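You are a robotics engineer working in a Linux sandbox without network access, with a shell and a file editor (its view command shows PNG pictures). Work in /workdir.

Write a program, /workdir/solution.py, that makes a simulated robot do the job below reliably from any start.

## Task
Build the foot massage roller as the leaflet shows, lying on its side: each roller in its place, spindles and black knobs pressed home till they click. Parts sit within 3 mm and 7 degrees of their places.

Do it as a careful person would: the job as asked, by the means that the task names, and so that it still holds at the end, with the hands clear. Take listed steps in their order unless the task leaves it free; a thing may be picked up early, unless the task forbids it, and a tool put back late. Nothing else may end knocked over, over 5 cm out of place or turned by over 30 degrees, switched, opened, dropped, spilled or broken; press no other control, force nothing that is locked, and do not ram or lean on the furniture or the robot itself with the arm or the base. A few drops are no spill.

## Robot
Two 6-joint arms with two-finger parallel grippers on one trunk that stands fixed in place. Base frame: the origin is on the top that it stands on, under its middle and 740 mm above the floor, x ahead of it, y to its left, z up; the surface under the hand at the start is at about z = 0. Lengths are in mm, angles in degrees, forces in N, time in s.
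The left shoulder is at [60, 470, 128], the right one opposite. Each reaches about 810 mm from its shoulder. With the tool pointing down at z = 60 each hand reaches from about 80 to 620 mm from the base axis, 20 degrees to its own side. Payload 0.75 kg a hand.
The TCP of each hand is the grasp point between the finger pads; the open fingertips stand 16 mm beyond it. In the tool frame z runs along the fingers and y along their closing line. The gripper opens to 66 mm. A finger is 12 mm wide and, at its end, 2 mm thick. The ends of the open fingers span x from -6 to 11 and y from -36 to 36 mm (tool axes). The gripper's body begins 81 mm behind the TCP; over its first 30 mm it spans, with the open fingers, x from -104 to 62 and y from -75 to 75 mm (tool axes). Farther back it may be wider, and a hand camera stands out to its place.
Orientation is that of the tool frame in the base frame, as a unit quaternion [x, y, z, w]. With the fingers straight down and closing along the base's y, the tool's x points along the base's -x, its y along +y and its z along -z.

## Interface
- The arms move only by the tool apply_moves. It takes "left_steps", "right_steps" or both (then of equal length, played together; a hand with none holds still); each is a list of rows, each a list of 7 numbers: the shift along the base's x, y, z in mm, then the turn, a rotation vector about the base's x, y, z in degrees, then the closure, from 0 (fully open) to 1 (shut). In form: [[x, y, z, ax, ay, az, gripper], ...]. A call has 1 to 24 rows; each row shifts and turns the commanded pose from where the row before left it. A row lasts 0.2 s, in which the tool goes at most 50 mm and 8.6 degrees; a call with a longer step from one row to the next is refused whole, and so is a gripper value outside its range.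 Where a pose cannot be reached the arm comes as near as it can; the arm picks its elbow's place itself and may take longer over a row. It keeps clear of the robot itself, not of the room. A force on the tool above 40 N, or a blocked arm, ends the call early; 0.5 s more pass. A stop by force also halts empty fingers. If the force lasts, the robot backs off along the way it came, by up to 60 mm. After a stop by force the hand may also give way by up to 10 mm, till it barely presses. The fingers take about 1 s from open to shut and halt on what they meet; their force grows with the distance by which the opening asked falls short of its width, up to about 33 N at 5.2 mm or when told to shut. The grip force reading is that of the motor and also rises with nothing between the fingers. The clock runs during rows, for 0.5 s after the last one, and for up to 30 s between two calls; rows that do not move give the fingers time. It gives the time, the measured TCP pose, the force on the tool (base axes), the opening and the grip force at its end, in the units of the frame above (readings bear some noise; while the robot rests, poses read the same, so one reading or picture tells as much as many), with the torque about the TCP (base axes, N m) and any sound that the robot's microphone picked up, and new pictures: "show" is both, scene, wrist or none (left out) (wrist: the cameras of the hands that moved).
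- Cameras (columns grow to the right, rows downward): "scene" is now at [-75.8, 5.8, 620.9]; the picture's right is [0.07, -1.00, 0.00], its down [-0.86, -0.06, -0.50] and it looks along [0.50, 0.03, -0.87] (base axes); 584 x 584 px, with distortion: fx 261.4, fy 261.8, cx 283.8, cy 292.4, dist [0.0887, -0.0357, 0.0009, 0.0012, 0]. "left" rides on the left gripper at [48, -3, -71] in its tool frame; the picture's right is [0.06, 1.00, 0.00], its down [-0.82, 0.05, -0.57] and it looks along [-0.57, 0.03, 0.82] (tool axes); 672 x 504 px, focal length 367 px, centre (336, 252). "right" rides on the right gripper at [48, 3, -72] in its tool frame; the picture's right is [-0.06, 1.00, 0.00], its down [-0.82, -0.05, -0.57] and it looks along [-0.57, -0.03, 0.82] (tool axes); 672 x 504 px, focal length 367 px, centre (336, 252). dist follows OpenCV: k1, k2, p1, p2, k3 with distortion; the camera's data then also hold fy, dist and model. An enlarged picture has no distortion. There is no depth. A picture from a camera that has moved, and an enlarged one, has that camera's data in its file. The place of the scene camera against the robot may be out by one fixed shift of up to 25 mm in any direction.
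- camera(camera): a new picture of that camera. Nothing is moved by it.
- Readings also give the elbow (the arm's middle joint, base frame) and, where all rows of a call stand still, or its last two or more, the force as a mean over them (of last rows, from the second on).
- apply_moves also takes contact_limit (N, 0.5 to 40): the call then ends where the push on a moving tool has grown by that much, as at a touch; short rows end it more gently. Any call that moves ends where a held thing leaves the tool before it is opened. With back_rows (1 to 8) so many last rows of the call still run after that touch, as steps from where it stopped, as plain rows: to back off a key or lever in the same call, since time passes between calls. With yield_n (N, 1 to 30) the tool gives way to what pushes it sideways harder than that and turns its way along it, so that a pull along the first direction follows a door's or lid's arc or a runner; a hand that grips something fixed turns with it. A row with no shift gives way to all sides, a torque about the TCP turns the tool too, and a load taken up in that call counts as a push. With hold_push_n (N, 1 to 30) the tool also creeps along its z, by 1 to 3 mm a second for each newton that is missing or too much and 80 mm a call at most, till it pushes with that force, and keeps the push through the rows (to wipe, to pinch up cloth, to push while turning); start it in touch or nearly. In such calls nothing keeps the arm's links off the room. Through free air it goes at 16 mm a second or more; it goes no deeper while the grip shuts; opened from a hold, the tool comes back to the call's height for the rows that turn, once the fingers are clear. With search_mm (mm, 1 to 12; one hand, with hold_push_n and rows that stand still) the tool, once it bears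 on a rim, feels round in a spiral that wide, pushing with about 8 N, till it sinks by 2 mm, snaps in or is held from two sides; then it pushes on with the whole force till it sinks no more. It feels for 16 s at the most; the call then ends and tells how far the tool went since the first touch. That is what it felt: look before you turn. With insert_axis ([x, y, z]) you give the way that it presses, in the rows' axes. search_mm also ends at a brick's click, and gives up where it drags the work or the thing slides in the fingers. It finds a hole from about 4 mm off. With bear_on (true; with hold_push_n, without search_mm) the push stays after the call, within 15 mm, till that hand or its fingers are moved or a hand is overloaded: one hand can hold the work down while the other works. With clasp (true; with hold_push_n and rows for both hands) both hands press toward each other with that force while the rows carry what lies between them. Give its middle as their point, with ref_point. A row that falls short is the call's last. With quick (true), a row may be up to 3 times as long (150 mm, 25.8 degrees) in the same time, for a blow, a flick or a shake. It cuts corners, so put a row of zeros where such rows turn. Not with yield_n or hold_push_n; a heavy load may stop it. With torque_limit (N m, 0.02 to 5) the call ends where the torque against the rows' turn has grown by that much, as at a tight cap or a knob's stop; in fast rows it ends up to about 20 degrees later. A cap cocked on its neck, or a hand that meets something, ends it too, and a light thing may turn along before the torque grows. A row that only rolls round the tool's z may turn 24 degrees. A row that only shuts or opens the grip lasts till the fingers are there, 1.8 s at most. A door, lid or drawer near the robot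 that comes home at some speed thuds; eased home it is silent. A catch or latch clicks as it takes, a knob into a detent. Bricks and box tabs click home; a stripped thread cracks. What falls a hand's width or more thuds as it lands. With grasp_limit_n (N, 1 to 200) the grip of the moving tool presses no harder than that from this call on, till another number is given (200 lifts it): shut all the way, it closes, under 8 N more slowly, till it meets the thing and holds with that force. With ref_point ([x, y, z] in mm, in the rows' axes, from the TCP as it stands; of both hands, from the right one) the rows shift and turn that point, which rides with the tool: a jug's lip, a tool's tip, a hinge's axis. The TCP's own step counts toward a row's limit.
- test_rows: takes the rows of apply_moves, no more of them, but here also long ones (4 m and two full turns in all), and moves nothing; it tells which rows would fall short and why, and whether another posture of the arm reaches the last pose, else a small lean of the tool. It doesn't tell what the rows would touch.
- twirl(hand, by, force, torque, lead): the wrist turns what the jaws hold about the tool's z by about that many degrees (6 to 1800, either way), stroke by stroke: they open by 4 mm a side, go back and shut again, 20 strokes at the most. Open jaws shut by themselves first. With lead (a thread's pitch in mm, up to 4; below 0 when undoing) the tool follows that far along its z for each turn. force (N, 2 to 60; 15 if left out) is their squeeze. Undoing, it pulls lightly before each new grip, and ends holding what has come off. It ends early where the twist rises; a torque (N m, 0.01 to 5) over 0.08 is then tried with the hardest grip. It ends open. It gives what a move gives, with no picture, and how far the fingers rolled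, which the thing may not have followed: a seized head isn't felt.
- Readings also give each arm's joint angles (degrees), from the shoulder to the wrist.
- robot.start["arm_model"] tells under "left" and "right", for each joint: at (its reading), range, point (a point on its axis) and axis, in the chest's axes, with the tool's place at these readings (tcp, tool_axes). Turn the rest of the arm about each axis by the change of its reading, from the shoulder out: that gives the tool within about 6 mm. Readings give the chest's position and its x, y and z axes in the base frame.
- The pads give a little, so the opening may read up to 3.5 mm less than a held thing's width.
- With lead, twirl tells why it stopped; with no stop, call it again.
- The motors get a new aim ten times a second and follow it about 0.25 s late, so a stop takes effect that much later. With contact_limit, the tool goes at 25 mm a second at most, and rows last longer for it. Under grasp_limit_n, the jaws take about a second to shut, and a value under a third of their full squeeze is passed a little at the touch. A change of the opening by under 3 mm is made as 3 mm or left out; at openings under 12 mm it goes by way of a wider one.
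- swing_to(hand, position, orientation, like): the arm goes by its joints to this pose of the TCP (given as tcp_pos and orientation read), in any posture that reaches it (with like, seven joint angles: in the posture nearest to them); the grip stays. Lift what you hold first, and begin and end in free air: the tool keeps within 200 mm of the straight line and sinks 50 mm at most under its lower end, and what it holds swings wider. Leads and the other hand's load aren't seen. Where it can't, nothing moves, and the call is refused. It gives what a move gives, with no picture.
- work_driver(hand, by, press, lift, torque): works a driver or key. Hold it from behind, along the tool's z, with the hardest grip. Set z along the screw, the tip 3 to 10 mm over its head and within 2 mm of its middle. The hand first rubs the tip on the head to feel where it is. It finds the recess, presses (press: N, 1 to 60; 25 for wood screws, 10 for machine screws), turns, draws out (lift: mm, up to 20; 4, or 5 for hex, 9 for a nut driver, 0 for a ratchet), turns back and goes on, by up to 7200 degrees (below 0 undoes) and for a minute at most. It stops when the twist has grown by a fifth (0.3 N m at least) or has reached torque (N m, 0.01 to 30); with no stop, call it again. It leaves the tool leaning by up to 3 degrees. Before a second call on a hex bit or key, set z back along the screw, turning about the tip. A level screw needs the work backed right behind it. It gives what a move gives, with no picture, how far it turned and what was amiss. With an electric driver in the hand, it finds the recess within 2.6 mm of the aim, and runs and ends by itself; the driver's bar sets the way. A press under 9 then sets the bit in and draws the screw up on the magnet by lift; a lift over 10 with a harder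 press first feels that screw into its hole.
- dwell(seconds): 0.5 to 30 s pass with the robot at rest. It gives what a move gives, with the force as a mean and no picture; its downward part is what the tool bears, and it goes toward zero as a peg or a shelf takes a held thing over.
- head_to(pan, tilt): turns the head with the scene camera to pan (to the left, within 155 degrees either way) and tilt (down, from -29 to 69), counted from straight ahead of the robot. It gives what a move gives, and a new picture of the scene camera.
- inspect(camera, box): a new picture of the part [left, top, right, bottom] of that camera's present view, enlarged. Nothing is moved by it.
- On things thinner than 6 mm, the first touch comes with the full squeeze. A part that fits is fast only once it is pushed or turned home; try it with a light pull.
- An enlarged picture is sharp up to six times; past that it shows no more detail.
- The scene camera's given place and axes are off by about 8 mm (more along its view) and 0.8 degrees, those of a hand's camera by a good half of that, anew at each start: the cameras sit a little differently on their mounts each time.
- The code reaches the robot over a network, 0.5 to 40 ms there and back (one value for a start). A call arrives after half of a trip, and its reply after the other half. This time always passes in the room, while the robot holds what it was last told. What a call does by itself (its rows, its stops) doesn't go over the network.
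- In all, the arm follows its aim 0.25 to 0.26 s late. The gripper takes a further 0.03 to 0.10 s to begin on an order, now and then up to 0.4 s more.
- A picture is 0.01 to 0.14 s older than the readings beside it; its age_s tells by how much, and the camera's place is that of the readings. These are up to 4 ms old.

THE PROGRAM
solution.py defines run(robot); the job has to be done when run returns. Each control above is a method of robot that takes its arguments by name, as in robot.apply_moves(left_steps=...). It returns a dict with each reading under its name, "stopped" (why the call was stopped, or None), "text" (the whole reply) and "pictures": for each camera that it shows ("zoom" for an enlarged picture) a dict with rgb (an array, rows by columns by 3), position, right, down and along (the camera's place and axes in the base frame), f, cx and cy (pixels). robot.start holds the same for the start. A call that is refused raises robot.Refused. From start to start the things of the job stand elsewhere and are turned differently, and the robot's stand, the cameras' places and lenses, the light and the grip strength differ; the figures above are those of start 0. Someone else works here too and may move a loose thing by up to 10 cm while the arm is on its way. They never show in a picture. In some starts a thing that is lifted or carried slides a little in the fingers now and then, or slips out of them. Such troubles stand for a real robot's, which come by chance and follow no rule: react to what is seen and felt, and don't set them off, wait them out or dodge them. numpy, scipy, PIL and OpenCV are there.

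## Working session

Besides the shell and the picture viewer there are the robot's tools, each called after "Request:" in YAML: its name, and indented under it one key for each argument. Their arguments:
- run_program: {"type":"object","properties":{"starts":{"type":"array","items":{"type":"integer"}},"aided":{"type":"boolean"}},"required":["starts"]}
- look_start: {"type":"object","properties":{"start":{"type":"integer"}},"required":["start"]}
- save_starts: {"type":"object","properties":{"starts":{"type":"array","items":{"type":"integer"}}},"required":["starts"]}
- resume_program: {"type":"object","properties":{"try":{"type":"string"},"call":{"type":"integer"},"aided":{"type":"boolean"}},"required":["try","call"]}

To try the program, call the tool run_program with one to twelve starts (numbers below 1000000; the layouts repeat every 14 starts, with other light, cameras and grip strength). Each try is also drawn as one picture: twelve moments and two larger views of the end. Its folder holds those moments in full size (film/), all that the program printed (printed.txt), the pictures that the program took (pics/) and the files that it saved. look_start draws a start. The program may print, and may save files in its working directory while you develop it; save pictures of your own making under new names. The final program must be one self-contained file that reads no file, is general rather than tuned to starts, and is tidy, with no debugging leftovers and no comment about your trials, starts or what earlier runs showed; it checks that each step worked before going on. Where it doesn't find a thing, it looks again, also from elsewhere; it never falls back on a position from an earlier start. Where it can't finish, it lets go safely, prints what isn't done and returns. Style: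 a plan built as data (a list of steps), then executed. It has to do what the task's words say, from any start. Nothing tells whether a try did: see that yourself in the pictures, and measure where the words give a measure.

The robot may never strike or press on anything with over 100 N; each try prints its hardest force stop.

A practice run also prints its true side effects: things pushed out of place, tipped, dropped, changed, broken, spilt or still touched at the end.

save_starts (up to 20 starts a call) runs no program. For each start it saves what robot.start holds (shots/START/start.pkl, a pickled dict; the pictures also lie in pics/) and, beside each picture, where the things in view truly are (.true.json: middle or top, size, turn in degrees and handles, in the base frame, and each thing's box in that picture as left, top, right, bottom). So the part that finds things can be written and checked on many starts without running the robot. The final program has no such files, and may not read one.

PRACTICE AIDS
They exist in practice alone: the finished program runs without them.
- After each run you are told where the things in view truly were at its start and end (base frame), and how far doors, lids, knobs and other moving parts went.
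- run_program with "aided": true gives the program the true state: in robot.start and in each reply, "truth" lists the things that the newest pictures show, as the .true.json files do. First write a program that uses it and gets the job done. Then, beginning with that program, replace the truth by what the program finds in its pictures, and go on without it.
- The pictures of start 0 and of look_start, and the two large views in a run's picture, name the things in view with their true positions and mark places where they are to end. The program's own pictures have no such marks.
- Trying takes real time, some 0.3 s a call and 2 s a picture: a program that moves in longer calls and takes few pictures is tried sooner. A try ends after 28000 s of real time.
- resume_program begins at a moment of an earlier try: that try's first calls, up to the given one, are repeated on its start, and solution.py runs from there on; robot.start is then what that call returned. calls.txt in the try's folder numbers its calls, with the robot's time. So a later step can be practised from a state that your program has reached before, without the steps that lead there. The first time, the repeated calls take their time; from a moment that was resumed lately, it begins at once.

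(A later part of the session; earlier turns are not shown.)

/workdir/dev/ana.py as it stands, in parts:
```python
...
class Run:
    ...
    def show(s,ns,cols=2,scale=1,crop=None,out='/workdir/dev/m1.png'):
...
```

```bash
cd /workdir/runs; for s in 100 102; do echo "== $s"; grep -v "settled\|dip \|wiggle" 047_start$s/trace.txt | tail -60 | cut -c1-190; done
```

```text
== 100
   5     5   survey 22 missing {} lying [] cheek [187.6  16.6   0. ] pieces 0
   5     5 STEP finding the parts (cpu 3 mem 200)
  77   156   survey 22 missing {} lying [] cheek [199.6  14.6  -0. ] pieces 0
  77   156 STEP laying out the parts (cpu 28 mem 223)
  77   156   move pale cheek [108.3  43.3   7. ] right tilt48 J[  73.8   26.2  110.8   82.6   28.9 -113.7] -> None [320.1 100.1   0. ]
  82   195     spot pale cheek e0.93 c0.66 s0.90 d[-0.2  0.9 -0.5][ 0.1 -0.  -0. ]
  84   198     spot pale cheek e0.88 c0.63 s0.90 d[ 0.3 -0.1  0.2][ 0.   0.  -0.1]
  89   204    took gap 42.3
  91   207   DROP at [200.1, 71.4, 64.6]
  93   210   SETBACK the pale cheek slipped out of the fingers
  98   218   survey 22 missing {} lying [] cheek [199.6  14.6  -0. ] pieces 0
  98   218 STEP laying out the parts (cpu 65 mem 223)
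  98   218   SETBACK no way is found to move the part
 100   218   survey 22 missing {} lying [] cheek [199.6  14.6  -0.1] pieces 0
 100   218 STEP laying out the parts (cpu 69 mem 223)
 100   218   SETBACK no way is found to move the part
 102   218   survey 22 missing {} lying [] cheek [199.6  14.6  -0.1] pieces 0
 102   218 STEP laying out the parts (cpu 73 mem 223)
 102   218   SETBACK no way is found to move the part
 104   218   survey 22 missing {} lying [] cheek [199.7  14.6  -0.1] pieces 0
 104   218 STEP laying out the parts (cpu 78 mem 223)
 104   218   SETBACK no way is found to move the part
 106   218   survey 22 missing {} lying [] cheek [199.7  14.6  -0.1] pieces 0
 106   218 STEP laying out the parts (cpu 82 mem 223)
 106   218   SETBACK no way is found to move the part
 108   218   survey 22 missing {} lying [] cheek [199.7  14.6  -0.1] pieces 0
 108   218 STEP laying out the parts (cpu 86 mem 223)
 108   218   SETBACK no way is found to move the part
 110   218   survey 22 missing {} lying [] cheek [199.7  14.6  -0.2] pieces 0
 110   218 STEP laying out the parts (cpu 90 mem 223)
 110   218   SETBACK no way is found to move the part
 112   218   survey 22 missing {} lying [] cheek [199.7  14.6  -0.2] pieces 0
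 112   218 STEP laying out the parts (cpu 94 mem 223)
 112   218   SETBACK no way is found to move the part
 114   218   survey 22 missing {} lying [] cheek [199.7  14.6  -0.2] pieces 0
 114   218 STEP laying out the parts (cpu 97 mem 223)
== 102
 807  1289     measure_load ball roller e0.57 c0.43 s0.67 d[ 0.5  1.1 -0.2][0. 0. 0.]
 807  1289     measure_host dark cheek e0.00 c0.00 s0.00 d[0. 0. 0.][0. 0. 0.]
 807  1289   SETBACK the dark cheek is not where it was
 812  1297   survey 9 missing {} lying [] cheek [265.2   6.5  -0.3] pieces 12
 816  1305     measure_load ball roller e0.68 c0.49 s0.69 d[-0.  -0.6 -1.1][ 0.9 -0.6 -0. ]
 816  1305     measure_host dark cheek e0.00 c0.00 s0.00 d[0. 0. 0.][0. 0. 0.]
 816  1305   SETBACK the dark cheek is not where it was
 821  1313   survey 9 missing {} lying [] cheek [265.2   6.6  -0.3] pieces 12
 823  1317     measure_load ball roller e0.70 c0.82 s0.71 d[ 0.1 -0.5 -1.5][ 7.  -1.5 -0.2]
 825  1319     measure_load ball roller e0.80 c0.85 s0.72 d[-0.   0.2  0.2][ 2.7 -0.6  0.1]
 828  1323    lowered miss[ 0.   0.7  0.1 -0.3 -0.1  0.9] F-1.7 J[-50.1   2.3 133.9  21.9  63.2  39.2]
 836  1332     measure_piece ball roller e0.23 c0.00 s1.00 d[-1.2  0.8 -0.4][-0. -0. -0.]
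 836  1332   survey 10 missing {} lying [] cheek [265.2   6.5  -0.3] pieces 12
 836  1332 STEP the ball roller of layer 3 on spindle 1 (cpu 194 mem 280)
 836  1332   move ball roller [255.8 347.7  18. ] left tilt30 J[ -56.    -1.2  140.8   33.9   59.3 -133.3] -> dark cheek [247.3 -66.4  87.6]
 840  1343     spot ball roller e0.41 c0.51 s1.00 d[ 0.6 -0.4 -0.4][ 0. -0. -0.]
 840  1343   SETBACK the ball roller is no longer where it was
 845  1351     measure_piece ball roller e0.24 c0.00 s1.00 d[-1.4  0.6 -0.4][-0. -0. -0.]
 845  1351   survey 10 missing {} lying [] cheek [265.2   6.5  -0.3] pieces 12
 845  1351 STEP the ball roller of layer 3 on spindle 1 (cpu 196 mem 280)
 845  1351   move ball roller [255.8 347.5  18. ] left tilt20 J[ -48.4   -5.3  141.5   25.1   54.  -120.9] -> dark cheek [247.4 -66.5  87.5]
 849  1360     spot ball roller e0.38 c0.70 s1.00 d[-0.5  0.1 -0.1][ 0. -0. -0.]
 849  1360   SETBACK the ball roller is no longer where it was
 854  1368     measure_piece ball roller e0.23 c0.01 s1.00 d[-1.4  0.6 -0.4][-0. -0. -0.]
 854  1368   survey 10 missing {} lying [] cheek [265.3   6.6  -0.4] pieces 12
 854  1368 STEP the ball roller of layer 3 on spindle 1 (cpu 197 mem 280)
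 854  1368   move ball roller [255.8 347.1  18. ] left tilt20 J[ -48.5   -5.3  141.5   25.2   53.9 -120.6] -> dark cheek [247.5 -66.4  87.5]
 859  1379     spot ball roller e0.40 c0.72 s1.00 d[-0.4 -0.2  0. ][-0. -0. -0.]
 861  1382     spot ball roller e0.42 c0.71 s1.00 d[ 0.1  0.3 -0.8][ 0. -0.  0.]
 864  1386    took gap 34.4
 866  1392    ! thud None
 866  1392   DROP at [267.0, 118.4, 179.4]
 868  1395   SETBACK the ball roller slipped out of the fingers
 873  1400     measure_piece ball roller e0.22 c0.00 s1.00 d[-1.2  0.7 -0.4][-0. -0. -0.]
 873  1400   survey 10 missing {} lying [] cheek [265.3   6.6  -0.4] pieces 12
 873  1400 STEP the ball roller of layer 3 on spindle 1 (cpu 200 mem 280)
 873  1400   move ball roller [272.1 124.5  18. ] left tilt30 J[-46.   12.6 121.1 -43.4  39.2  90. ] -> dark cheek [247.5 -66.4  87.5]
 876  1409     spot ball roller e0.33 c0.56 s1.00 d[-2.4 -2.8  0.5][ 0.  0. -0.]
 876  1409   SETBACK the ball roller is no longer where it was
 881  1415     measure_piece ball roller e0.22 c0.00 s1.00 d[-1.1  0.6 -0.3][ 0. -0. -0.]
 881  1415   survey 10 missing {} lying [] cheek [265.3   6.5  -0.4] pieces 12
 881  1415 STEP the ball roller of layer 3 on spindle 1 (cpu 202 mem 280)
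 881  1415   move ball roller [272.1 124.4  18. ] left tilt30 J[-50.2   9.3 126.3 -41.2  26.6  68.9] -> dark cheek [247.3 -66.5  87.4]
 885  1423     spot ball roller e0.35 c0.64 s1.00 d[-1.3 -1.8  0.2][ 0. -0. -0.]
 885  1423   SETBACK the ball roller is no longer where it was
 889  1428     measure_piece ball roller e0.23 c0.00 s1.00 d[-1.   0.5 -0.3][ 0. -0. -0.]
 889  1428   survey 10 missing {} lying [] cheek [265.3   6.6  -0.4] pieces 12
 889  1428 STEP the ball roller of layer 3 on spindle 1 (cpu 204 mem 280)
 889  1428   move ball roller [270.5 123.8  18. ] left tilt30 J[-48.7  10.3 124.8 -43.3  31.   77.7] -> dark cheek [247.2 -66.4  87.4]
 893  1436     spot ball roller e0.34 c0.57 s1.00 d[-0.7 -0.9  0.1][-0.  0. -0.]
 893  1436   SETBACK the ball roller is no longer where it was
 898  1442     measure_piece ball roller e0.24 c0.01 s1.00 d[-1.1  0.6 -0.3][ 0.  0. -0.]
 898  1442   survey 10 missing {} lying [] cheek [265.4   6.7  -0.4] pieces 12
 898  1442 STEP the ball roller of layer 3 on spindle 1 (cpu 205 mem 280)
 898  1442   move ball roller [271.9 124.5  18. ] left tilt30 J[-46.1  12.6 121.1 -43.4  39.   89.9] -> dark cheek [247.3 -66.3  87.4]
 902  1450     spot ball roller e0.33 c0.54 s1.00 d[-2.1 -2.5  0.6][ 0. -0. -0.]
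 902  1450   SETBACK the ball roller is no longer where it was
 907  1456     measure_piece ball roller e0.23 c0.01 s1.00 d[-1.1  0.4 -0.3][-0. -0. -0.]
 907  1456   survey 10 missing {} lying [] cheek [265.4   6.7  -0.4] pieces 12
 907  1456 STEP the ball roller of layer 3 on spindle 1 (cpu 207 mem 280)
```

```bash
cd /workdir/runs; grep -v "settled\|dip \|wiggle" 047_start102/trace.txt | awk '$1>720 && $1<812' | cut -c1-190; cat ../dev/ana.py; ls 047_start102
```

```text
 723  1157    enter True miss[ 0.  -1.3  4.2 -0.8 -1.2 -0.6] F-4.1
 724  1157     measure_load spool roller e0.94 c0.95 s0.55 d[-0. -0. -0.][-0.  0. -0.]
 729  1165    lowered miss[-0.3 -0.1 -1.3 -0.1 -0.1 -0. ] F1.2 J[-64.8  28.3  72.1   0.4  81.9  59.2]
 737  1175     measure_piece spool roller e0.82 c0.67 s1.00 d[-0.8 -0.2 -0.1][ 0.1 -0.   0. ]
 737  1175   survey 11 missing {} lying [] cheek [264.9   5.4  -0.3] pieces 11
 737  1175 STEP the ball roller of layer 2 on spindle 4 (cpu 178 mem 239)
 737  1175   move ball roller [173.4 184.6  18. ] left tilt0 J[-68.    4.6 126.    0.2  51.6   1.6] -> dark cheek [282.9  78.2  51.6]
 741  1184     spot ball roller e0.95 c0.82 s1.00 d[ 0.  -0.7 -1.3][ 0. -0.  0.]
 743  1187     spot ball roller e0.96 c0.87 s1.00 d[ 0.2 -0.2  0.5][ 0.1 -0.1  0. ]
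 746  1191    took gap 33.0
 750  1197     measure_load ball roller e0.88 c0.96 s0.80 d[0.1 0.1 1. ][-1.2 -0.1  0. ]
 750  1197     measure_host dark cheek e0.75 c0.71 s1.16 d[0.  0.7 1. ][0.2 0.1 0. ]
 757  1204    enter True miss[-0.4 -0.2  6.8 -0.7 -0.9 -0.2] F2.6
 758  1204     measure_load ball roller e0.89 c0.95 s0.80 d[ 0. -0.  0.][-0.1 -0.2  0. ]
 762  1211    lowered miss[ 0.6 -0.9  0.6 -0.1 -0.1  0.1] F2.3 J[-60.4  23.7  85.5   0.4  74.2  53.6]
 771  1222     measure_piece ball roller e0.88 c0.74 s1.00 d[-0.   0.6 -0. ][-0.   0.1  0. ]
 771  1222   survey 10 missing {} lying [] cheek [265.1   6.5  -0.3] pieces 12
 771  1222 STEP the ball roller of layer 3 on spindle 1 (cpu 181 mem 239)
 771  1222   move ball roller [ 170.  -301.9   18. ] right tilt0 J[ 57.9 -13.5 146.5  -1.9  46.3  -1.4] -> dark cheek [247.4 -66.4  87.7]
 775  1228     spot ball roller e0.94 c0.59 s1.00 d[ 0.1  0.1 -1.1][-0.1 -0.  -0. ]
 777  1231     spot ball roller e0.92 c0.67 s1.00 d[-0.4  0.1 -0. ][-0.1  0.  -0. ]
 781  1236    took gap 33.2
 783  1241    ! thud None
 783  1241   DROP at [222.9, -59.1, 183.7]
 785  1244   SETBACK the ball roller slipped out of the fingers
 789  1249     measure_piece ball roller e0.21 c0.00 s1.00 d[-1.2  0.6 -0.4][-0. -0. -0.]
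 789  1249   survey 10 missing {} lying ['ball roller'] cheek [265.1   6.4  -0.3] pieces 12
 789  1249 STEP the ball roller of layer 3 on spindle 1 (cpu 183 mem 239)
 789  1249   move ball roller [122.6 -89.3  18.4] LYING left tilt55 J[ -75.1   32.6   90.   -39.    38.3 -111.2] -> dark cheek [247.3 -66.4  87.7]
 795  1266     spot ball roller e0.61 c0.79 s1.00 d[-0.5 -1.8 -0.6][ 0.  -0.   3.4]
 797  1269     spot ball roller e0.66 c0.70 s1.00 d[ 0.3 -0.3  0.1][ 0.  -0.   1.6]
 801  1274    took gap 32.8
 807  1289     measure_load ball roller e0.57 c0.43 s0.67 d[ 0.5  1.1 -0.2][0. 0. 0.]
 807  1289     measure_host dark cheek e0.00 c0.00 s0.00 d[0. 0. 0.][0. 0. 0.]
 807  1289   SETBACK the dark cheek is not where it was
from dbg import *
import re
def unplain(p): return p and Thing(p[0],p[1],p[2])
class Run:
    def __init__(s,name):
        s.dir=glob.glob(f'/workdir/runs/{name}*')[0] if not name.startswith('/') else name
        d=pickle.load(open(s.dir+'/log.pkl','rb'));s.calls={c[0]:c for c in d['calls']};s.fits=d['fits'];s.states=d['states']
        s.pics=sorted(glob.glob(s.dir+'/pics/*.png'),key=lambda f:int(f.split('/')[-1].split('_')[0]))
        s.piccalls=[c[0] for c in d['calls'] if c[1] in('camera','inspect','head_to')]
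    def rd(s,n):
        while 'left_elbow' not in s.calls[n][3]: n-=1
        return s.calls[n][3]
    def arm(s,side,n=1e9):
        S=[x for x in s.states if x['n']<=n][-1];d=[a for a in S['arms'] if a['side']==side][0]
        a=Arm.__new__(Arm);a.__dict__.update(d);a.picture={**d['picture'],'rgb':np.zeros(d['picture']['rgb'],np.uint8)};return a
    def pic(s,n):
        P=s.pics[len(s.pics)-len(s.piccalls):];return cv2.imread(P[s.piccalls.index(n)])[...,::-1]
    def view(s,f):
        rgb=s.pic(f['n']);v=View(dict(rgb=rgb,f=f['f'],cx=f['centre'][0]+.5,cy=f['centre'][1]+.5),f['pose'])
        v.hidden=np.unpackbits(f['hidden'])[:rgb.shape[0]*rgb.shape[1]].reshape(rgb.shape[:2]);return v
    def show(s,ns,cols=2,scale=1,crop=None,out='/workdir/dev/m1.png'):
        ims=[]
        for n in ns:
            F=[f for f in s.fits if f['n']==n];v=s.view(F[0]);best={}
            for f in F:
                if f['who'] not in best or sum(f['score'][:2])>sum(best[f['who']]['score'][:2]): best[f['who']]=f
            T=[unplain(f['fit']) for f in best.values()];im=draw(v,T,scale)
            if crop:
                c=(v.project(carry(T[0].pose,[[0,0,0]]))[0]*scale).astype(int);h=crop*scale;c=np.clip(c,h,np.array(im.shape[1::-1])-h);im=im[c[1]-h:c[1]+h,c[0]-h:c[0]+h].copy()
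            cv2.putText(im,str(n),(5,15),0,0.5,(255,255,255));ims.append(im)
        mont(ims,cols,out)
    def path(s,side,a,b,point=None):
        A=s.arm(side,a);last=None
        if point is None:
            f=[f for f in s.fits if f['n']<=a and f['who']=='measure_load'][-1]
            point=carry(inverse(A.hand_at(A.angles_read(s.rd(f['n'])))),f['fit'][1][:3,3])
        for n in range(a,b+1):
            r=s.rd(n);q=A.angles_read(r);H=A.hand_at(q)
            rows=np.array(s.calls[n][2].get(side+'_steps',[[0]*7]))
            print(n,s.calls[n][1][:5],carry(H,point).round(1),'dq',(0 if last is None else (q-last)/DEG),'F',r[side+'_ft_force'],'cmd',rows[:,:6].sum(0).round(1),r.get('heard') or '');last=q
if __name__=='__main__':
    R=Run(sys.argv[1]);R.show([int(x) for x in sys.argv[2:]])
def joints(R,side):
    """per call: aim, angle, torque"""
    A=R.arm(side);A.errors=np.zeros(21);out=[];C=None
    for n in sorted(R.calls):
        c=R.calls[n];r=c[3]
        if 'left_elbow' not in r: continue
        q=A.angles_read(r);T=A.chain(q)[0]
        if C is None or r.get('stopped'): C=T.copy()
        else:
            for row in c[2].get(side+'_steps',[]):
                C=frame(Rotation.from_rotvec(np.array(row[3:6])*DEG).as_matrix()@C[:3,:3],C[:3,3]+row[:3])
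        if side+'_steps' not in c[2]: continue
        J=A.rates(q,T[:3,3]);tau=J.T@np.r_[r[side+'_ft_force'],np.array(r[side+'_moment'])*1000]/1000
        out.append((n,A.solve(C@FINGERTIP)/DEG,q/DEG,tau))
    return out
calls.txt
film
film.png
log.pkl
pics
printed.txt
solution.py
trace.txt
```

```bash
cd /workdir/dev; python3 -c "
from ana import *
R=Run('047_start102');R.show([807,816,840,876])
"
```

```text
(no output)
```

View /workdir/dev/m1.png

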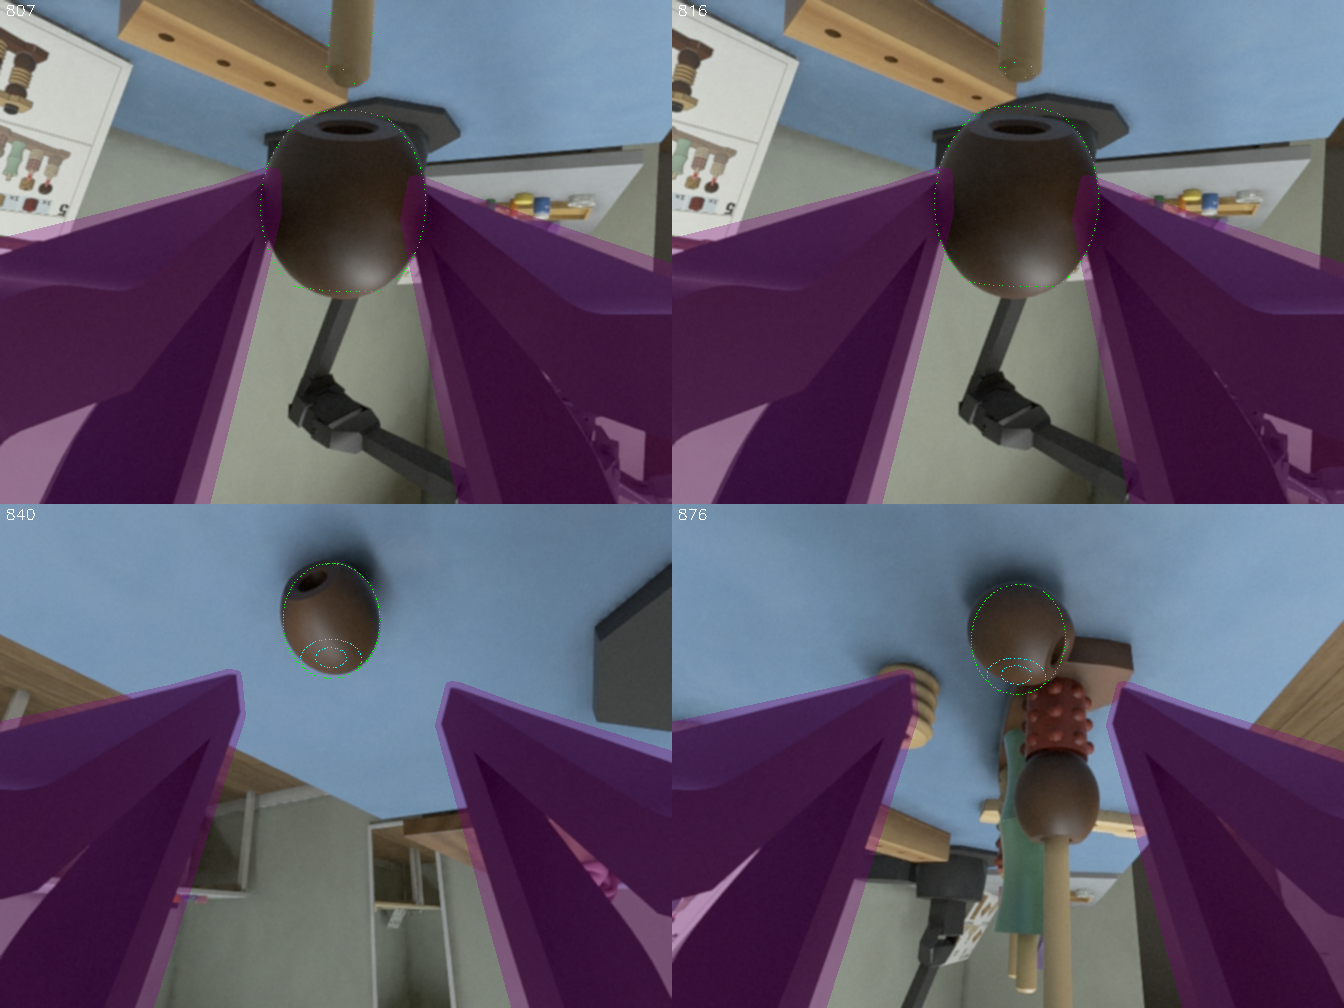

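```bash
cd /workdir/dev; cat src/40_survey.py; cat src/10_shapes.py | sed -n 95,202p
```

```text
# ---------------------------------------------------------------- finding the things on the table

LARGE_THINGS = ["dark cheek", "pale cheek", "rack"]
SMALL_PARTS = ["ball roller", "ribbed roller", "studded roller", "spool roller", "knob", "spindle"]


class SceneCamera:
    """The head's camera, turned to the table for good, and the error of its given pose."""

    def __init__(self, robot):
        self.robot, self.error = robot, np.zeros(6)
        self.whole = robot.head_to(pan=0, tilt=64)["pictures"]["scene"]
        self.given = given_pose(self.whole)

    @property
    def pose(self):
        return screw(self.error, self.given[:3, 3]) @ self.given

    def zoom(self, point, half):
        """An enlarged picture round the point, that many pixels to each side."""
        whole = self.whole
        matrix = np.array([[whole["f"], 0, whole["cx"]], [0, whole["fy"], whole["cy"]], [0, 0, 1]])
        local = carry(inverse(self.pose), [point])
        middle = cv2.projectPoints(local, np.zeros(3), np.zeros(3), matrix, np.array(whole["dist"]))[0].ravel()
        middle = np.clip(middle, half, np.array(whole["rgb"].shape[1::-1]) - half).astype(int)
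        box = [int(v) for v in np.r_[middle - half, middle + half]]
        return self.robot.inspect(camera="scene", box=box)["pictures"]["zoom"]

    def close_up(self, thing):
        reach = np.linalg.norm(thing.skin - thing.middle, axis=1).max() + 20
        half = int(max(50, reach * Lens(self.whole, self.pose).pixels_per_mm(thing.middle)))
        return View(self.zoom(thing.middle, half), self.pose)

    def overview(self):
        """Both halves of the table, joined into one picture."""
        joined = {"f": 560, "cx": 600, "cy": 260, "rgb": np.zeros((620, 1200, 3), np.float32)}
        for y, columns in ((330, slice(0, 600)), (-330, slice(600, 1200))):
            half = self.zoom((130, y, 0), 152)
            scale = joined["f"] / half["f"]
            offset = [joined[key] - 0.5 - scale * (half[key] - 0.5) for key in ("cx", "cy")]
            warped = cv2.warpAffine(balanced(half["rgb"]), np.c_[np.eye(2) * scale, offset], (1200, 620))
            joined["rgb"][:, columns] = warped[:, columns]
        return View(joined, self.pose)


def large_blobs(mask, least):
    """The blobs of a mask that have at least that many pixels."""
    solid = cv2.morphologyEx(np.uint8(mask > 0.5), cv2.MORPH_OPEN, np.ones((3, 3)))
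    _, labels, stats, _ = cv2.connectedComponentsWithStats(solid)
    return np.uint8(np.r_[False, stats[1:, cv2.CC_STAT_AREA] >= least][labels])


def hull_of(mask):
    return cv2.approxPolyDP(cv2.convexHull(cv2.findNonZero(mask)), 3, True)[:, 0]


def inset(corners, point):
    """How far within the outline of the table a point lies."""
    return cv2.pointPolygonTest(np.float32(corners[:, :2]), point[:2], True)


def leaflet_skin(corners):
    """Points all over the leaflet's stand, which leans back from the side of its outline that is nearest."""
    a, b = min(zip(corners, np.roll(corners, 1, 0)),
               key=lambda side: np.linalg.norm(sum(side)) - 4 * min(np.linalg.norm(side[0] - side[1]), 250))
    back = unit(np.cross([0, 0, 1], b - a))
    back *= np.sign(back @ a)
    along, depth = grid(span(-10, np.linalg.norm(b - a) + 10, 1.3), span(-2, 200, 1.3)).T[..., None]
    return a + along * unit(b - a) + depth * back + np.minimum(depth * 1.8 + 5, 330) * [0, 0, 1]


def open_table(view):
    """The pixels in which parts may be looked for, the corners of the table, and the leaflet."""
    mat = large_blobs(view.masks["mat"], 15000)
    if not mat.any():
        raise Setback("the table is not in sight")
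    table, leaflet = np.zeros_like(mat), np.zeros((0, 3))
    paint_hull(table, hull_of(mat), 1)
    table = cv2.erode(table, np.ones((5, 5)))
    paper = large_blobs(view.masks["white"] * (1 - view.masks["pale"]) * table, 600)
    if paper.any():
        paint_hull(table, hull_of(paper), 0, 4)
        leaflet = leaflet_skin(view.at_height(hull_of(paper), 0))
    scale = view.pixels_per_mm(view.at_height(view.centre[None], 0)[0])
    table[cv2.dilate(large_blobs(view.masks["black"], (48 * scale) ** 2), np.ones((9, 9))) > 0] = 0
    paint_hull(table, view.project(np.vstack([ring(58, z, 10)[0] for z in (0, 55)])), 0)
    return table, view.at_height(hull_of(mat), 0), leaflet


def blobs_like(view, table, shape):
    """Where blobs of the shape's colour lie, the thickest first, and which way each stretches."""
    mask = cv2.morphologyEx(np.uint8(view.masks[shape.colour] * table > 0.4), cv2.MORPH_CLOSE, np.ones((3, 3)))
    cv2.drawContours(mask, cv2.findContours(mask, cv2.RETR_EXTERNAL, cv2.CHAIN_APPROX_SIMPLE)[0], -1, 1, -1)
    size = np.sort(shape.high - shape.low)
    pixels = np.argwhere(mask)[:, ::-1]
    points = view.at_height(pixels, size[0] / 2)
    thickness = cv2.distanceTransform(mask, cv2.DIST_L2, 3)[mask > 0] * ((points - view.eye) @ view.pose[:3, 2]) / view.focal
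    left = thickness > 0.24 * size[1]
    while left.any():
        middle = deepest = points[np.argmax(thickness * left)]
        for _ in range(1 if size[2] < 100 else 4):
            near = np.linalg.norm(points - middle, axis=1) < 0.6 * size[2]
            middle = points[near].mean(0)
        stretch = np.linalg.eigh(np.cov(points[near, :2].T))[1][:, 1]
        yield middle, np.arctan2(stretch[1], stretch[0]) / DEG
        left &= ~near & (np.linalg.norm(points - deepest, axis=1) > 0.3 * size[2])


def ways_to_rest(kind, middle, stretch):
    """The poses in which a part may rest there, the usual one first."""
    shape = SHAPES[kind]
    place = shift(*middle[:2]) @ turn("z", stretch)
    if isinstance(shape, Board):
        return [place, place @ turn("z", 180)]
    lying = shift(z=shape.high[0]) @ turn("y", 90) @ shift(z=-shape.height / 2)
    if kind == "spindle":
        return [place @ lying]
    poses = [place] + [place @ turn("z", angle) @ lying for angle in range(0, 180 if shape.bore else 360, 30)]
    return poses if shape.bore else poses + [place @ shift(z=shape.height) @ turn("y", 180)]


def grounded(view, fit, resting):
    """The fit, moved along the line of sight till it is as high and as level as the resting thing."""
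    point = [0, 0, resting.shape.height] if resting.upright else resting.shape.middle
    levelled = turn("z", twist_between(resting.pose, fit.thing.pose)[5] / DEG) @ resting.pose
    target = view.at_height(view.project(carry(fit.thing.pose, [point])), carry(levelled, point)[2])[0]
    return fit._replace(thing=resting.at(shift(*(target - carry(levelled, point))) @ levelled))


def identify(view, kind, middle, stretch, others, enough=0.7):
    """The best fit of a part at that place, however it rests."""
    fits, long = [], np.ptp(SHAPES[kind].skin) > 100
    for pose in ways_to_rest(kind, middle, stretch):
        thing = Thing(kind, pose)
        spread = np.diag(sigmas(15, [0.5, 0.5, 8]) if long else sigmas(4, [0.5, 0.5, 12]))
        fits.append(grounded(view, track(view, thing, spread, others), thing))
        if not long and fits[0].edges > enough:
            break
    return max(fits, key=lambda fit: fit.merit + 0.04 * fit.thing.upright)


def cross_off(view, table, thing):
    for shape, pose in thing.solids:
        paint_hull(table, view.project(carry(pose, shape.skin[::3])), 0, 3)


def find_large(view, table, kind, known, others):
    """Finds a cheek or the rack: where it was, or else anywhere."""
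    fits = [track(view, known, on_table(3, 1), others)] if known else []
    if not fits or fits[0].merit < 0.6:
        if known:
            guesses = [search(view, known, on_table(45, 20), others, 3000, seed) for seed in range(3)]
            fits += [track(view, guess, on_table(3, 1), others) for guess in guesses]
        if not known or len(known.pieces) == 1:
            blobs = itertools.islice(blobs_like(view, table, SHAPES[kind]), 4)
            fits += [identify(view, kind, middle, stretch, others) for middle, stretch in blobs]
    best = max(fits, key=lambda fit: fit.merit, default=None)
    return best.thing if best and best.merit > 0.45 else None


def spindle_in(view, rack, slot):
    """The spindle that the picture shows in that place of the rack, if any; it may lean."""
    straight = Thing("spindle", rack.pose @ slot)
    if fit_edges(view, straight, straight, np.diag(sigmas(2, 0.7)), [rack]).edges > 0.48:
        return straight
    leaning = about(np.diag(sigmas(1, [3, 3, 0.3])), carry(straight.pose, [0, 0, 20]), straight.middle)
    fit = track(view, straight, leaning, [rack], 2)
    return fit.thing if fit.merit > 0.55 and fit.surprise < 2.5 else None


def recalled(view, known, rack):
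    """The known things, but for those whose place the picture shows bare. A rack is full at first."""
    before = one_of(known, "rack")
    if rack and not before:
        known = known + [Thing("spindle", rack.pose @ slot) for slot in RACK_SLOTS]
    elif rack:
        moved = rack.pose @ inverse(before.pose)
        known = [thing.at(moved @ thing.pose) if thing.kind == "spindle" and thing.upright else thing for thing in known]
    return [thing for thing in known if sample(view.masks["mat"], view.project(thing.skin[::9])).mean() < 0.6]


def find_things(view, table, known, wanted):
    """Everything on the table. wanted tells how many loose things of each kind there have to be."""
    found = []
    for kind in LARGE_THINGS:
        thing = find_large(view, table, kind, one_of(known, kind), found) if wanted[kind] else None
        if thing:
            cross_off(view, table, thing)
            found.append(thing)
    rack = one_of(found, "rack")
    if rack and wanted["spindle"]:
        found += filter(None, [spindle_in(view, rack, slot) for slot in RACK_SLOTS])
    known = recalled(view, known, rack)
    for thing in found + known:
        if thing.kind == "spindle" and thing.upright:
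            cross_off(view, table, thing)
    for kind in LARGE_THINGS + SMALL_PARTS:
        missing = wanted[kind] - sum(thing.kind == kind for thing in found)
        if missing <= 0:
            continue
        blobs = itertools.islice(blobs_like(view, table, SHAPES[kind]), missing + 3 if kind in SMALL_PARTS else 0)
        fits = [identify(view, kind, middle, stretch, found, 0.55) for middle, stretch in blobs]
        rated = [(fit.merit, fit.thing) for fit in fits] + [(0.58, thing) for thing in known if thing.kind == kind]
        for merit, thing in sorted(rated, key=lambda rating: -rating[0]):
            if missing and merit > 0.48 and not any(thing.clashes_with(other) for other in found):
                cross_off(view, table, thing)
                found.append(thing)
                missing -= 1
    return found
    def contains(self, points):
        cells = np.round((points[..., :2] - self.corner) * 4).astype(int)
        cells = np.clip(cells, 0, np.array(self.plan.shape[::-1]) - 1)
        return (self.plan[cells[..., 1], cells[..., 0]] > 0) & (points[..., 2] >= 0) & (points[..., 2] <= self.height)


HOLES = [(-75, 0), (-25, 5), (25, 5), (75, 0)]
CHEEK = [(-100, -19), (-98, -31), (-72, -31), (-60, -19), (60, -19), (72, -31), (98, -31), (100, -19)]
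CHEEK += [(100 * np.cos(a), 14 + 10 * np.sin(a)) for a in span(0, np.pi, 0.2)]
RACK_HOLES = [(-66, 0), (-22, 0), (22, 0), (66, 0)]
RACK_SLOTS = [shift(x, y, 6) for x, y in RACK_HOLES]
SHAPES = {
    "dark cheek": Board("dark", CHEEK, 16, HOLES, 5.4),
    "pale cheek": Board("pale", CHEEK, 14, HOLES, 5.7),
    "rack": Board("brown", [(-90, -30), (90, -30), (90, 30), (-90, 30)], 40, RACK_HOLES, 5.5),
    "spindle": Turned("pale", [(0, 3.5), (1.5, 5), (142.5, 5), (144, 3.5)], [(0, 3.5), (1.5, 5), (144, 3.5)]),
    "ball roller": Roller("dark", 36, lambda z: np.sqrt(18.4 ** 2 - 0.672 * (z - 18) ** 2)),
    "ribbed roller": Roller("pale", 36, lambda z: 14.3 + 2.7 * abs(np.sin(np.pi * z / 18))),
    "studded roller": Roller("red", 36, lambda z: 14.2, bumps=2.8),
    "spool roller": Roller("green", 54, lambda z: 13 + 4 * (z / 27 - 1) ** 2),
    "knob": Turned("black", [(0, 12)] + [(10 + 9 * np.sin(a) ** 0.9, 12 * np.cos(a) ** 0.9) for a in span(0, 1.5, 0.1)],
                   [(0, 12), (0, -5.5), (10, 12)]),
}


class Thing:
    """A part somewhere in the room; pieces lists the kinds and places of all that is joined in it."""

    def __init__(self, kind, pose, pieces=None):
        self.kind, self.pose, self.shape = kind, pose, SHAPES[kind]
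        self.pieces = pieces or [(kind, np.eye(4))]

    def at(self, pose):
        return Thing(self.kind, pose, self.pieces)

    def with_pieces(self, pieces):
        return Thing(self.kind, self.pose, self.pieces[:1] + pieces)

    @property
    def middle(self):
        return carry(self.pose, self.shape.middle)

    @property
    def upright(self):
        return self.pose[2, 2] > 0.9

    @property
    def solids(self):
        return [(SHAPES[kind], self.pose @ place) for kind, place in self.pieces]

    @property
    def skin(self):
        return np.vstack([carry(pose, shape.skin) for shape, pose in self.solids])

    def clashes_with(self, other):
        core = carry(self.pose, self.shape.skin[::9] * 0.8 + self.shape.middle * 0.2)
        return any(shape.contains(carry(inverse(pose), core)).mean() > 0.3 for shape, pose in other.solids)


def one_of(things, kind):
    return next((thing for thing in things if thing.kind == kind), None)


def rays_blocked(eye, points, solids, beyond=-1.0):
    """Which rays from the eye meet one of the solids before they are that far past their point."""
    blocked = np.zeros(len(points), bool)
    for shape, pose in solids:
        origin = carry(inverse(pose), eye)
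        rays = carry(inverse(pose), points) - origin
        length = np.linalg.norm(rays, axis=1)
        rays = rays / length[:, None] + 1e-9
        a, b = (shape.low - origin) / rays, (shape.high - origin) / rays
        enter = np.maximum(np.minimum(a, b).max(1), 0)
        leave = np.minimum(np.maximum(a, b).min(1), length + beyond)
        near = np.flatnonzero((enter < leave) & ~blocked)
        steps = np.linspace(enter[near], leave[near], 26)[1:-1]
        blocked[near] = shape.contains(origin + rays[near] * steps[..., None]).any(0)
    return blocked


# ---------------------------------------------------------------- shape of the hand
# The hand's frame has the tool's axes and lies between the very ends of the fingers.

FINGERTIP = shift(3.2, 0, 16)
FINGER_SECTIONS = np.array([  # z, x from, x to, y from, y to (y counted from the pad)
    [-88, -24, 17, 6.5, 27], [-66, -32, 25, 6, 27], [-46, -24, 15, 4, 24],
    [-16, -11.7, 8.3, 1.4, 9], [0, -5.3, 5.3, 0, 2]])
HAND_BLOCKS = [  # rail, its top plate, camera, second camera mount, motor, wrist
    ((-25, 18), (-77, 77), (-117, -89)), ((-41, 28), (-52, 52), (-125, -114)),
    ((18, 58), (-13, 13), (-118, -89)), ((-122, -40), (-25, 25), (-154, -110)),
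    ((-45, 25), (-25, 25), (-160, -116)), ((-38, 32), (-35, 35), (-245, -160))]


def finger_section(z, gap):
    x0, x1, y0, y1 = (np.interp(z, FINGER_SECTIONS[:, 0], FINGER_SECTIONS[:, i]) for i in range(1, 5))
    return (x0, x1), (y0 + gap / 2, y1 + gap / 2), (z, z)


def block_skin(block, step):
    points = grid(*(span(low, high, step) for low, high in block))
    return np.unique(points[np.isclose(points[:, :, None], np.array(block)).any((1, 2))], axis=0)


@functools.lru_cache(64)
def hand_skin(gap):
    finger = np.vstack([block_skin(finger_section(z, gap), 7) for z in span(-88, 0, 6)])
    return np.vstack([finger, finger * [1, -1, 1]] + [block_skin(block, 9) for block in HAND_BLOCKS])
```

```bash
cd /workdir/dev; cat src/20_views.py
```

```text
# ---------------------------------------------------------------- pictures

MAT_COLOUR = np.array([95, 125, 155], np.float32)


def given_pose(picture):
    axes = np.c_[picture["right"], picture["down"], picture["along"]]
    return frame(Rotation.from_matrix(axes).as_matrix(), picture["position"])


def colour_masks(image):
    """How well each pixel fits each of the colours on the table, from 0 to 1."""
    red, green, blue = cv2.split(np.log((image + 6) / (MAT_COLOUR + 6)))
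    unlike_mat = np.hypot(red - green, green - blue)
    hue = np.arctan2(green - blue, red - green) / DEG
    light = image.mean(2) / MAT_COLOUR.mean()

    def hues(low, high):
        return ramp(hue, low - 2, low + 2) * (1 - ramp(hue, high - 2, high + 2))

    greyish = hues(5, 80) * (1 - ramp(unlike_mat, 0.42, 0.5))
    masks = {
        "mat": (1 - ramp(unlike_mat, 0.1, 0.18)) * ramp(light, 0.15, 0.25),
        "red": hues(-5, 28) * ramp(unlike_mat, 0.15, 0.35),
        "dark": hues(27, 48) * ramp(unlike_mat, 0.22, 0.4) * (1 - ramp(light, 1.0, 1.3)),
        "pale": hues(48, 80) * ramp(unlike_mat, 0.25, 0.42) * ramp(light, 0.12, 0.25),
        "brown": hues(38, 65) * ramp(unlike_mat, 0.22, 0.4),
        "green": hues(80, 170) * ramp(unlike_mat, 0.1, 0.2),
        "black": greyish * ramp(unlike_mat, 0.08, 0.18) * (1 - ramp(light, 0.65, 0.9)),
        "white": greyish * ramp(unlike_mat, 0.2, 0.28) * ramp(light, 0.95, 1.15)}
    return {name: mask.astype(np.float32) for name, mask in masks.items()}


def sample(image, pixels, outside=0, method=cv2.INTER_LINEAR):
    if not pixels.size:
        return np.zeros(pixels.shape[:-1] + image.shape[2:])
    table = np.clip(pixels, -9, 9999).astype(np.float32).reshape(len(pixels), -1, 2)
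    return cv2.remap(image, table, None, method, borderValue=outside).reshape(pixels.shape[:-1] + image.shape[2:])


def paint_hull(mask, pixels, value, margin=0):
    hull = cv2.convexHull(np.round(np.clip(pixels, -9999, 9999)).astype(np.int32))
    cv2.fillConvexPoly(mask, hull, value)
    cv2.polylines(mask, [hull], True, value, 2 * margin + 1)


def balanced(rgb):
    """The picture with its exposure and colour cast set right by the table's mat."""
    image = rgb.astype(np.float32)
    pixels = cv2.blur(image, (4, 4))[::4, ::4].reshape(-1, 3)
    bluish = pixels[(pixels[:, 2] > 1.1 * pixels[:, 0] + 3) & (pixels[:, 2] > pixels[:, 1]) & (pixels[:, 1] > 45)]
    return image * (MAT_COLOUR / np.median(bluish, 0) if len(bluish) > 100 else 1)


class Lens:
    """A camera without distortion at some pose; hidden marks the pixels that tell nothing."""

    def __init__(self, picture, pose):
        self.pose, self.focal = pose, picture["f"]
        self.centre = np.array([picture["cx"], picture["cy"]]) - 0.5
        self.hidden = np.zeros(picture["rgb"].shape[:2], np.uint8)

    @property
    def eye(self):
        return self.pose[:3, 3]

    def project(self, points):
        local = (points - self.eye) @ self.pose[:3, :3]
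        return local[..., :2] / np.maximum(local[..., 2:], 1e-3) * self.focal + self.centre

    def pixel_rates(self, points, pivot=np.zeros(3)):
        """How the pixels of the points answer a twist about the pivot."""
        local = (points - self.eye) @ self.pose[:3, :3]
        across = self.pose[:3, :2].T - (local[:, :2] / local[:, 2:])[..., None] * self.pose[:3, 2]
        rates = across * (self.focal / local[:, 2])[:, None, None]
        return np.concatenate([rates, np.cross((points - pivot)[:, None], rates)], 2)

    def at_height(self, pixels, z):
        rays = np.c_[(pixels - self.centre) / self.focal, np.ones(len(pixels))] @ self.pose[:3, :3].T
        return self.eye + rays * (self.eye[2] - z) / np.maximum(-rays[:, 2:], 0.05)

    def pixels_per_mm(self, point):
        return self.focal / max((point - self.eye) @ self.pose[:3, 2], 20)

    def shows(self, points):
        return sample(self.hidden, self.project(points), 1, cv2.INTER_NEAREST) == 0

    def hide_fingers(self, hand, gap):
        levels = [-66, -46, -16, 0]
        for side, pair in itertools.product((1, -1), zip(levels, levels[1:])):
            corners = np.vstack([grid(*finger_section(z, gap)) for z in pair]) * [1, side, 1]
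            paint_hull(self.hidden, self.project(carry(hand, corners)), 1, 4)


class View(Lens):
    """A picture, sorted into colours."""

    def __init__(self, picture, pose):
        super().__init__(picture, pose)
        self.image = cv2.GaussianBlur(balanced(picture["rgb"]), (0, 0), 0.7)
        self.masks = colour_masks(cv2.GaussianBlur(self.image, (0, 0), 0.8))
        self.lens, self.blurred = Lens(picture, pose), {}

    def mask(self, colour, blur):
        """The colour's mask, blurred, and undecided where the picture tells nothing."""
        if (colour, blur) not in self.blurred:
            mask = np.where(self.hidden, np.float32(0.3), self.masks[colour])
            self.blurred[colour, blur] = cv2.GaussianBlur(mask, (0, 0), blur)
        return self.blurred[colour, blur]

    def near_edges(self, blur):
        """One on the picture's edges, fading to zero beside them."""
        if blur not in self.blurred:
            edges = cv2.Canny(np.uint8(np.log(self.image / 40 + 1).clip(0, 2.1) * 120), 10, 24, L2gradient=True)
            distance = cv2.distanceTransform(np.uint8(edges == 0), cv2.DIST_L2, 3)
            self.blurred[blur] = np.where(self.hidden, np.float32(0.4), np.exp(-0.5 * (distance / (1.5 * blur)) ** 2))
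        return self.blurred[blur]


# ---------------------------------------------------------------- fitting a thing to a picture

Outline = namedtuple("Outline", "points normals colours rim")


class Fit(namedtuple("Fit", "thing edges colour share surprise")):
    """A thing as a picture shows it: how well its edges and colours fit, what share of it is in sight,
    and how far it is from where it was expected, in standard deviations."""

    @property
    def match(self):
        return (self.edges + self.colour) / 2

    @property
    def merit(self):
        return self.match * ramp(self.share, 0.08, 0.2)

    @property
    def credit(self):
        """What rival fits are ranked by. Reflections change colours, so the edges count for more."""
        return self.merit + 0.1 * (self.edges - self.colour) - min(0.008 * self.surprise ** 2, 0.15)


def outline_of(thing, view, others, most=450):
    """The thing's edges that nothing stands in front of; rim marks those where its colour ends."""
    solids, parts = thing.solids, []
    for shape, pose in solids:
        points, normals = shape.edges(carry(inverse(pose), view.eye))
        parts.append((carry(pose, points), normals @ pose[:3, :3].T, np.full(len(points), shape.colour)))
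    points, normals, colours = map(np.concatenate, zip(*parts))
    cells = np.c_[view.project(points) / max(1.2 * view.pixels_per_mm(thing.middle), 2), points @ view.pose[:3, 2] / 12]
    some = np.unique(np.floor(cells) @ [1e8, 1e4, 1], return_index=True)[1]
    some = np.random.default_rng(0).permutation(some)
    if len(some) > 2 * most:
        some = some[np.argsort(~view.shows(points[some]), kind="stable")]
    solids, clear = solids + [solid for other in others for solid in other.solids], []
    for batch in np.split(some, range(2 * most, len(some), 2 * most)):
        if not clear or (len(clear) < most / 2 and view.shows(points[batch[:1]])[0]):
            clear += list(batch[~rays_blocked(view.eye, points[batch] + 0.3 * normals[batch], solids, -1.5)])
    points, normals, colours = points[clear], normals[clear], colours[clear]
    rim = np.ones(len(points), bool)
    for colour in set(colours):
        own = colours == colour
        alike = [solid for solid in solids if solid[0].colour == colour]
        rim[own] = ~rays_blocked(view.eye, points[own] + 2 * normals[own], alike, 300)
    return Outline(points, normals, colours, rim)


def swept(view, points, twists, pivot):
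    """The pixels of the points after each of the twists."""
    rotations = Rotation.from_rotvec(twists[:, 3:]).as_matrix().transpose(0, 2, 1)
    return view.project((points - pivot) @ rotations + pivot + twists[:, None, :3])


def colour_scores(view, outline, twists, pivot, blur):
    """For each twist of an outline: is there its colour inside it, and none outside?"""
    reach = max(2 * blur / view.pixels_per_mm(pivot), 1.2)
    chosen = np.flatnonzero(outline.rim)[:120]
    scores = np.zeros(len(twists))
    for colour in set(outline.colours[chosen]):
        own = chosen[outline.colours[chosen] == colour]
        for offset, weight in ((-min(reach, 4), 1), (reach, -0.6)):
            pixels = swept(view, outline.points[own] + offset * outline.normals[own], twists, pivot)
            scores += weight * sample(view.mask(colour, blur), pixels, 0.3).sum(1)
    return scores / max(len(chosen), 1)


def search(view, thing, spread, others, tries=300, seed=0):
    """Finds the thing roughly, by colours and edges. The columns of spread are twists of one standard deviation."""
    random = np.random.default_rng(seed)
    outline, pivot = outline_of(thing, view, others, 200), thing.middle
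    if not outline.rim.any():
        return thing
    rates = view.pixel_rates(outline.points[:40], pivot) @ spread
    best, scatter = np.zeros(spread.shape[1]), np.eye(spread.shape[1])
    for _ in range(12):
        width = np.sqrt(np.median(((rates @ scatter) ** 2).sum((1, 2))))
        if width < 1.5:
            break
        samples = np.vstack([best, best + random.standard_normal((tries, len(best))) @ scatter.T])
        twists, blur = samples @ spread.T, 2 ** int(np.clip(np.log2(width / 3), 0, 3))
        scores = colour_scores(view, outline, twists, pivot, blur) - 0.004 * (samples ** 2).sum(1)
        scores += 0.7 * sample(view.near_edges(blur), swept(view, outline.points[:120], twists, pivot), 0.4).mean(1)
        leaders = samples[np.argsort(-scores)[:20]]
        best = leaders[0]
        scatter = np.linalg.cholesky(0.6 * np.cov(leaders.T) + 0.1 * scatter @ scatter.T)
    return thing.at(screw(spread @ best, pivot) @ thing.pose)


def nearest_edges(view, outline, reach):
    """Looks across the outline for edges: their distance in pixels, their strength, and the normals."""
    pixels = view.project(outline.points)
    normals = unit(view.project(outline.points + 0.1 * outline.normals) - pixels)
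    steps = np.arange(-2 * reach - 3, 2 * reach + 4) / 2
    lines = pixels[:, None] + steps[:, None] * normals[:, None]
    along = normals[:, None, ::-1] * [1, -1]
    profile = sum(sample(view.image, lines + k * along) for k in (-1.5, 0, 1.5)) / 3
    slope = np.linalg.norm(profile[:, 2:] - profile[:, :-2], axis=2)
    level = np.linalg.norm(profile[:, 1:-1], axis=2) + 40
    peak = (slope[:, 1:-1] >= slope[:, :-2]) & (slope[:, 1:-1] > slope[:, 2:])
    contrast = slope[:, 1:-1] / level[:, 1:-1] * peak
    index = np.argmax(np.sqrt(contrast) * np.exp(-0.5 * (steps[2:-2] / reach) ** 2), 1)
    rows = np.arange(len(pixels))
    before, top, after = (slope[rows, index + k] for k in range(3))
    distance = steps[index + 2] + np.clip(0.25 * (after - before) / (2 * top - before - after + 1e-6), -0.5, 0.5)
    return distance, ramp(contrast[rows, index], 0.008, 0.035), normals


def fit_edges(view, thing, expected, spread, others):
    """Draws the thing's outline onto the picture's edges, held loosely to the expected pose."""
    pivot = expected.middle
    state = np.linalg.lstsq(spread, twist_between(expected.pose @ shift(*thing.shape.middle),
                                                  thing.pose @ shift(*thing.shape.middle)), rcond=None)[0]
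    fine = max(0.7, 0.25 * view.pixels_per_mm(pivot))
    for reach, renew in ((5, True), (4, False), (3, True), (3, False), (2, False), (2, False)):
        moved = expected.at(screw(spread @ state, pivot) @ expected.pose)
        if renew:
            whole, start = outline_of(moved, view, others), moved.pose
        motion = moved.pose @ inverse(start)
        outline = whole._replace(points=carry(motion, whole.points))
        shown = view.shows(outline.points)
        outline = Outline(*(field[shown] for field in outline))
        if shown.sum() < 15:
            return Fit(expected, 0.0, 0.0, 0.0, 0.0)
        distance, strength, normals = nearest_edges(view, outline, int(round(reach * max(fine, 1))))
        rates = np.einsum("ni,nij->nj", normals, view.pixel_rates(outline.points, moved.middle)) @ spread
        step = np.zeros(len(state))
        for scale in np.array([2, 1, 0.5, 0.5]) * reach * fine / 2:
            weights = strength / (1 + ((distance - rates @ step) / scale) ** 2) ** 2 / (2 * fine) ** 2
            information = rates.T @ (rates * weights[:, None]) + np.eye(len(state))
            step = np.linalg.solve(information, rates.T @ (weights * distance) - state)
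        state = state + step
    edges = np.mean(strength * np.exp(-0.5 * ((distance - rates @ step) / (1.3 * fine)) ** 2))
    colour = colour_scores(view, outline, np.zeros((1, 6)), moved.middle, 1)[0]
    share = shown.sum() / min(len(shown), 300)
    return Fit(expected.at(screw(spread @ state, pivot) @ expected.pose), edges, colour, share, np.linalg.norm(state))


def track(view, thing, spread, others=(), searches=1, widening=1):
    """The best fit of a thing that is about where it is expected; if that is poor, the search is widened."""
    guesses = [search(view, thing, spread, others, 300 * searches, seed) for seed in range(searches)]
    fits = [fit_edges(view, guess, thing, spread, others) for guess in guesses + [thing] * (searches > 1)]
    for seed in range(2 * (widening > 1 and max(fit.merit for fit in fits) < 0.75)):
        guess = search(view, thing, widening * spread, others, 2000, seed)
        fits.append(fit_edges(view, guess, thing, widening * spread, others))
        fits[-1] = fits[-1]._replace(surprise=1 + widening * fits[-1].surprise)
    return max(fits, key=lambda fit: fit.credit)


def on_table(mm, degrees):
    return np.diag(sigmas([mm, mm, 0.3], [0.15, 0.15, degrees]))
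```

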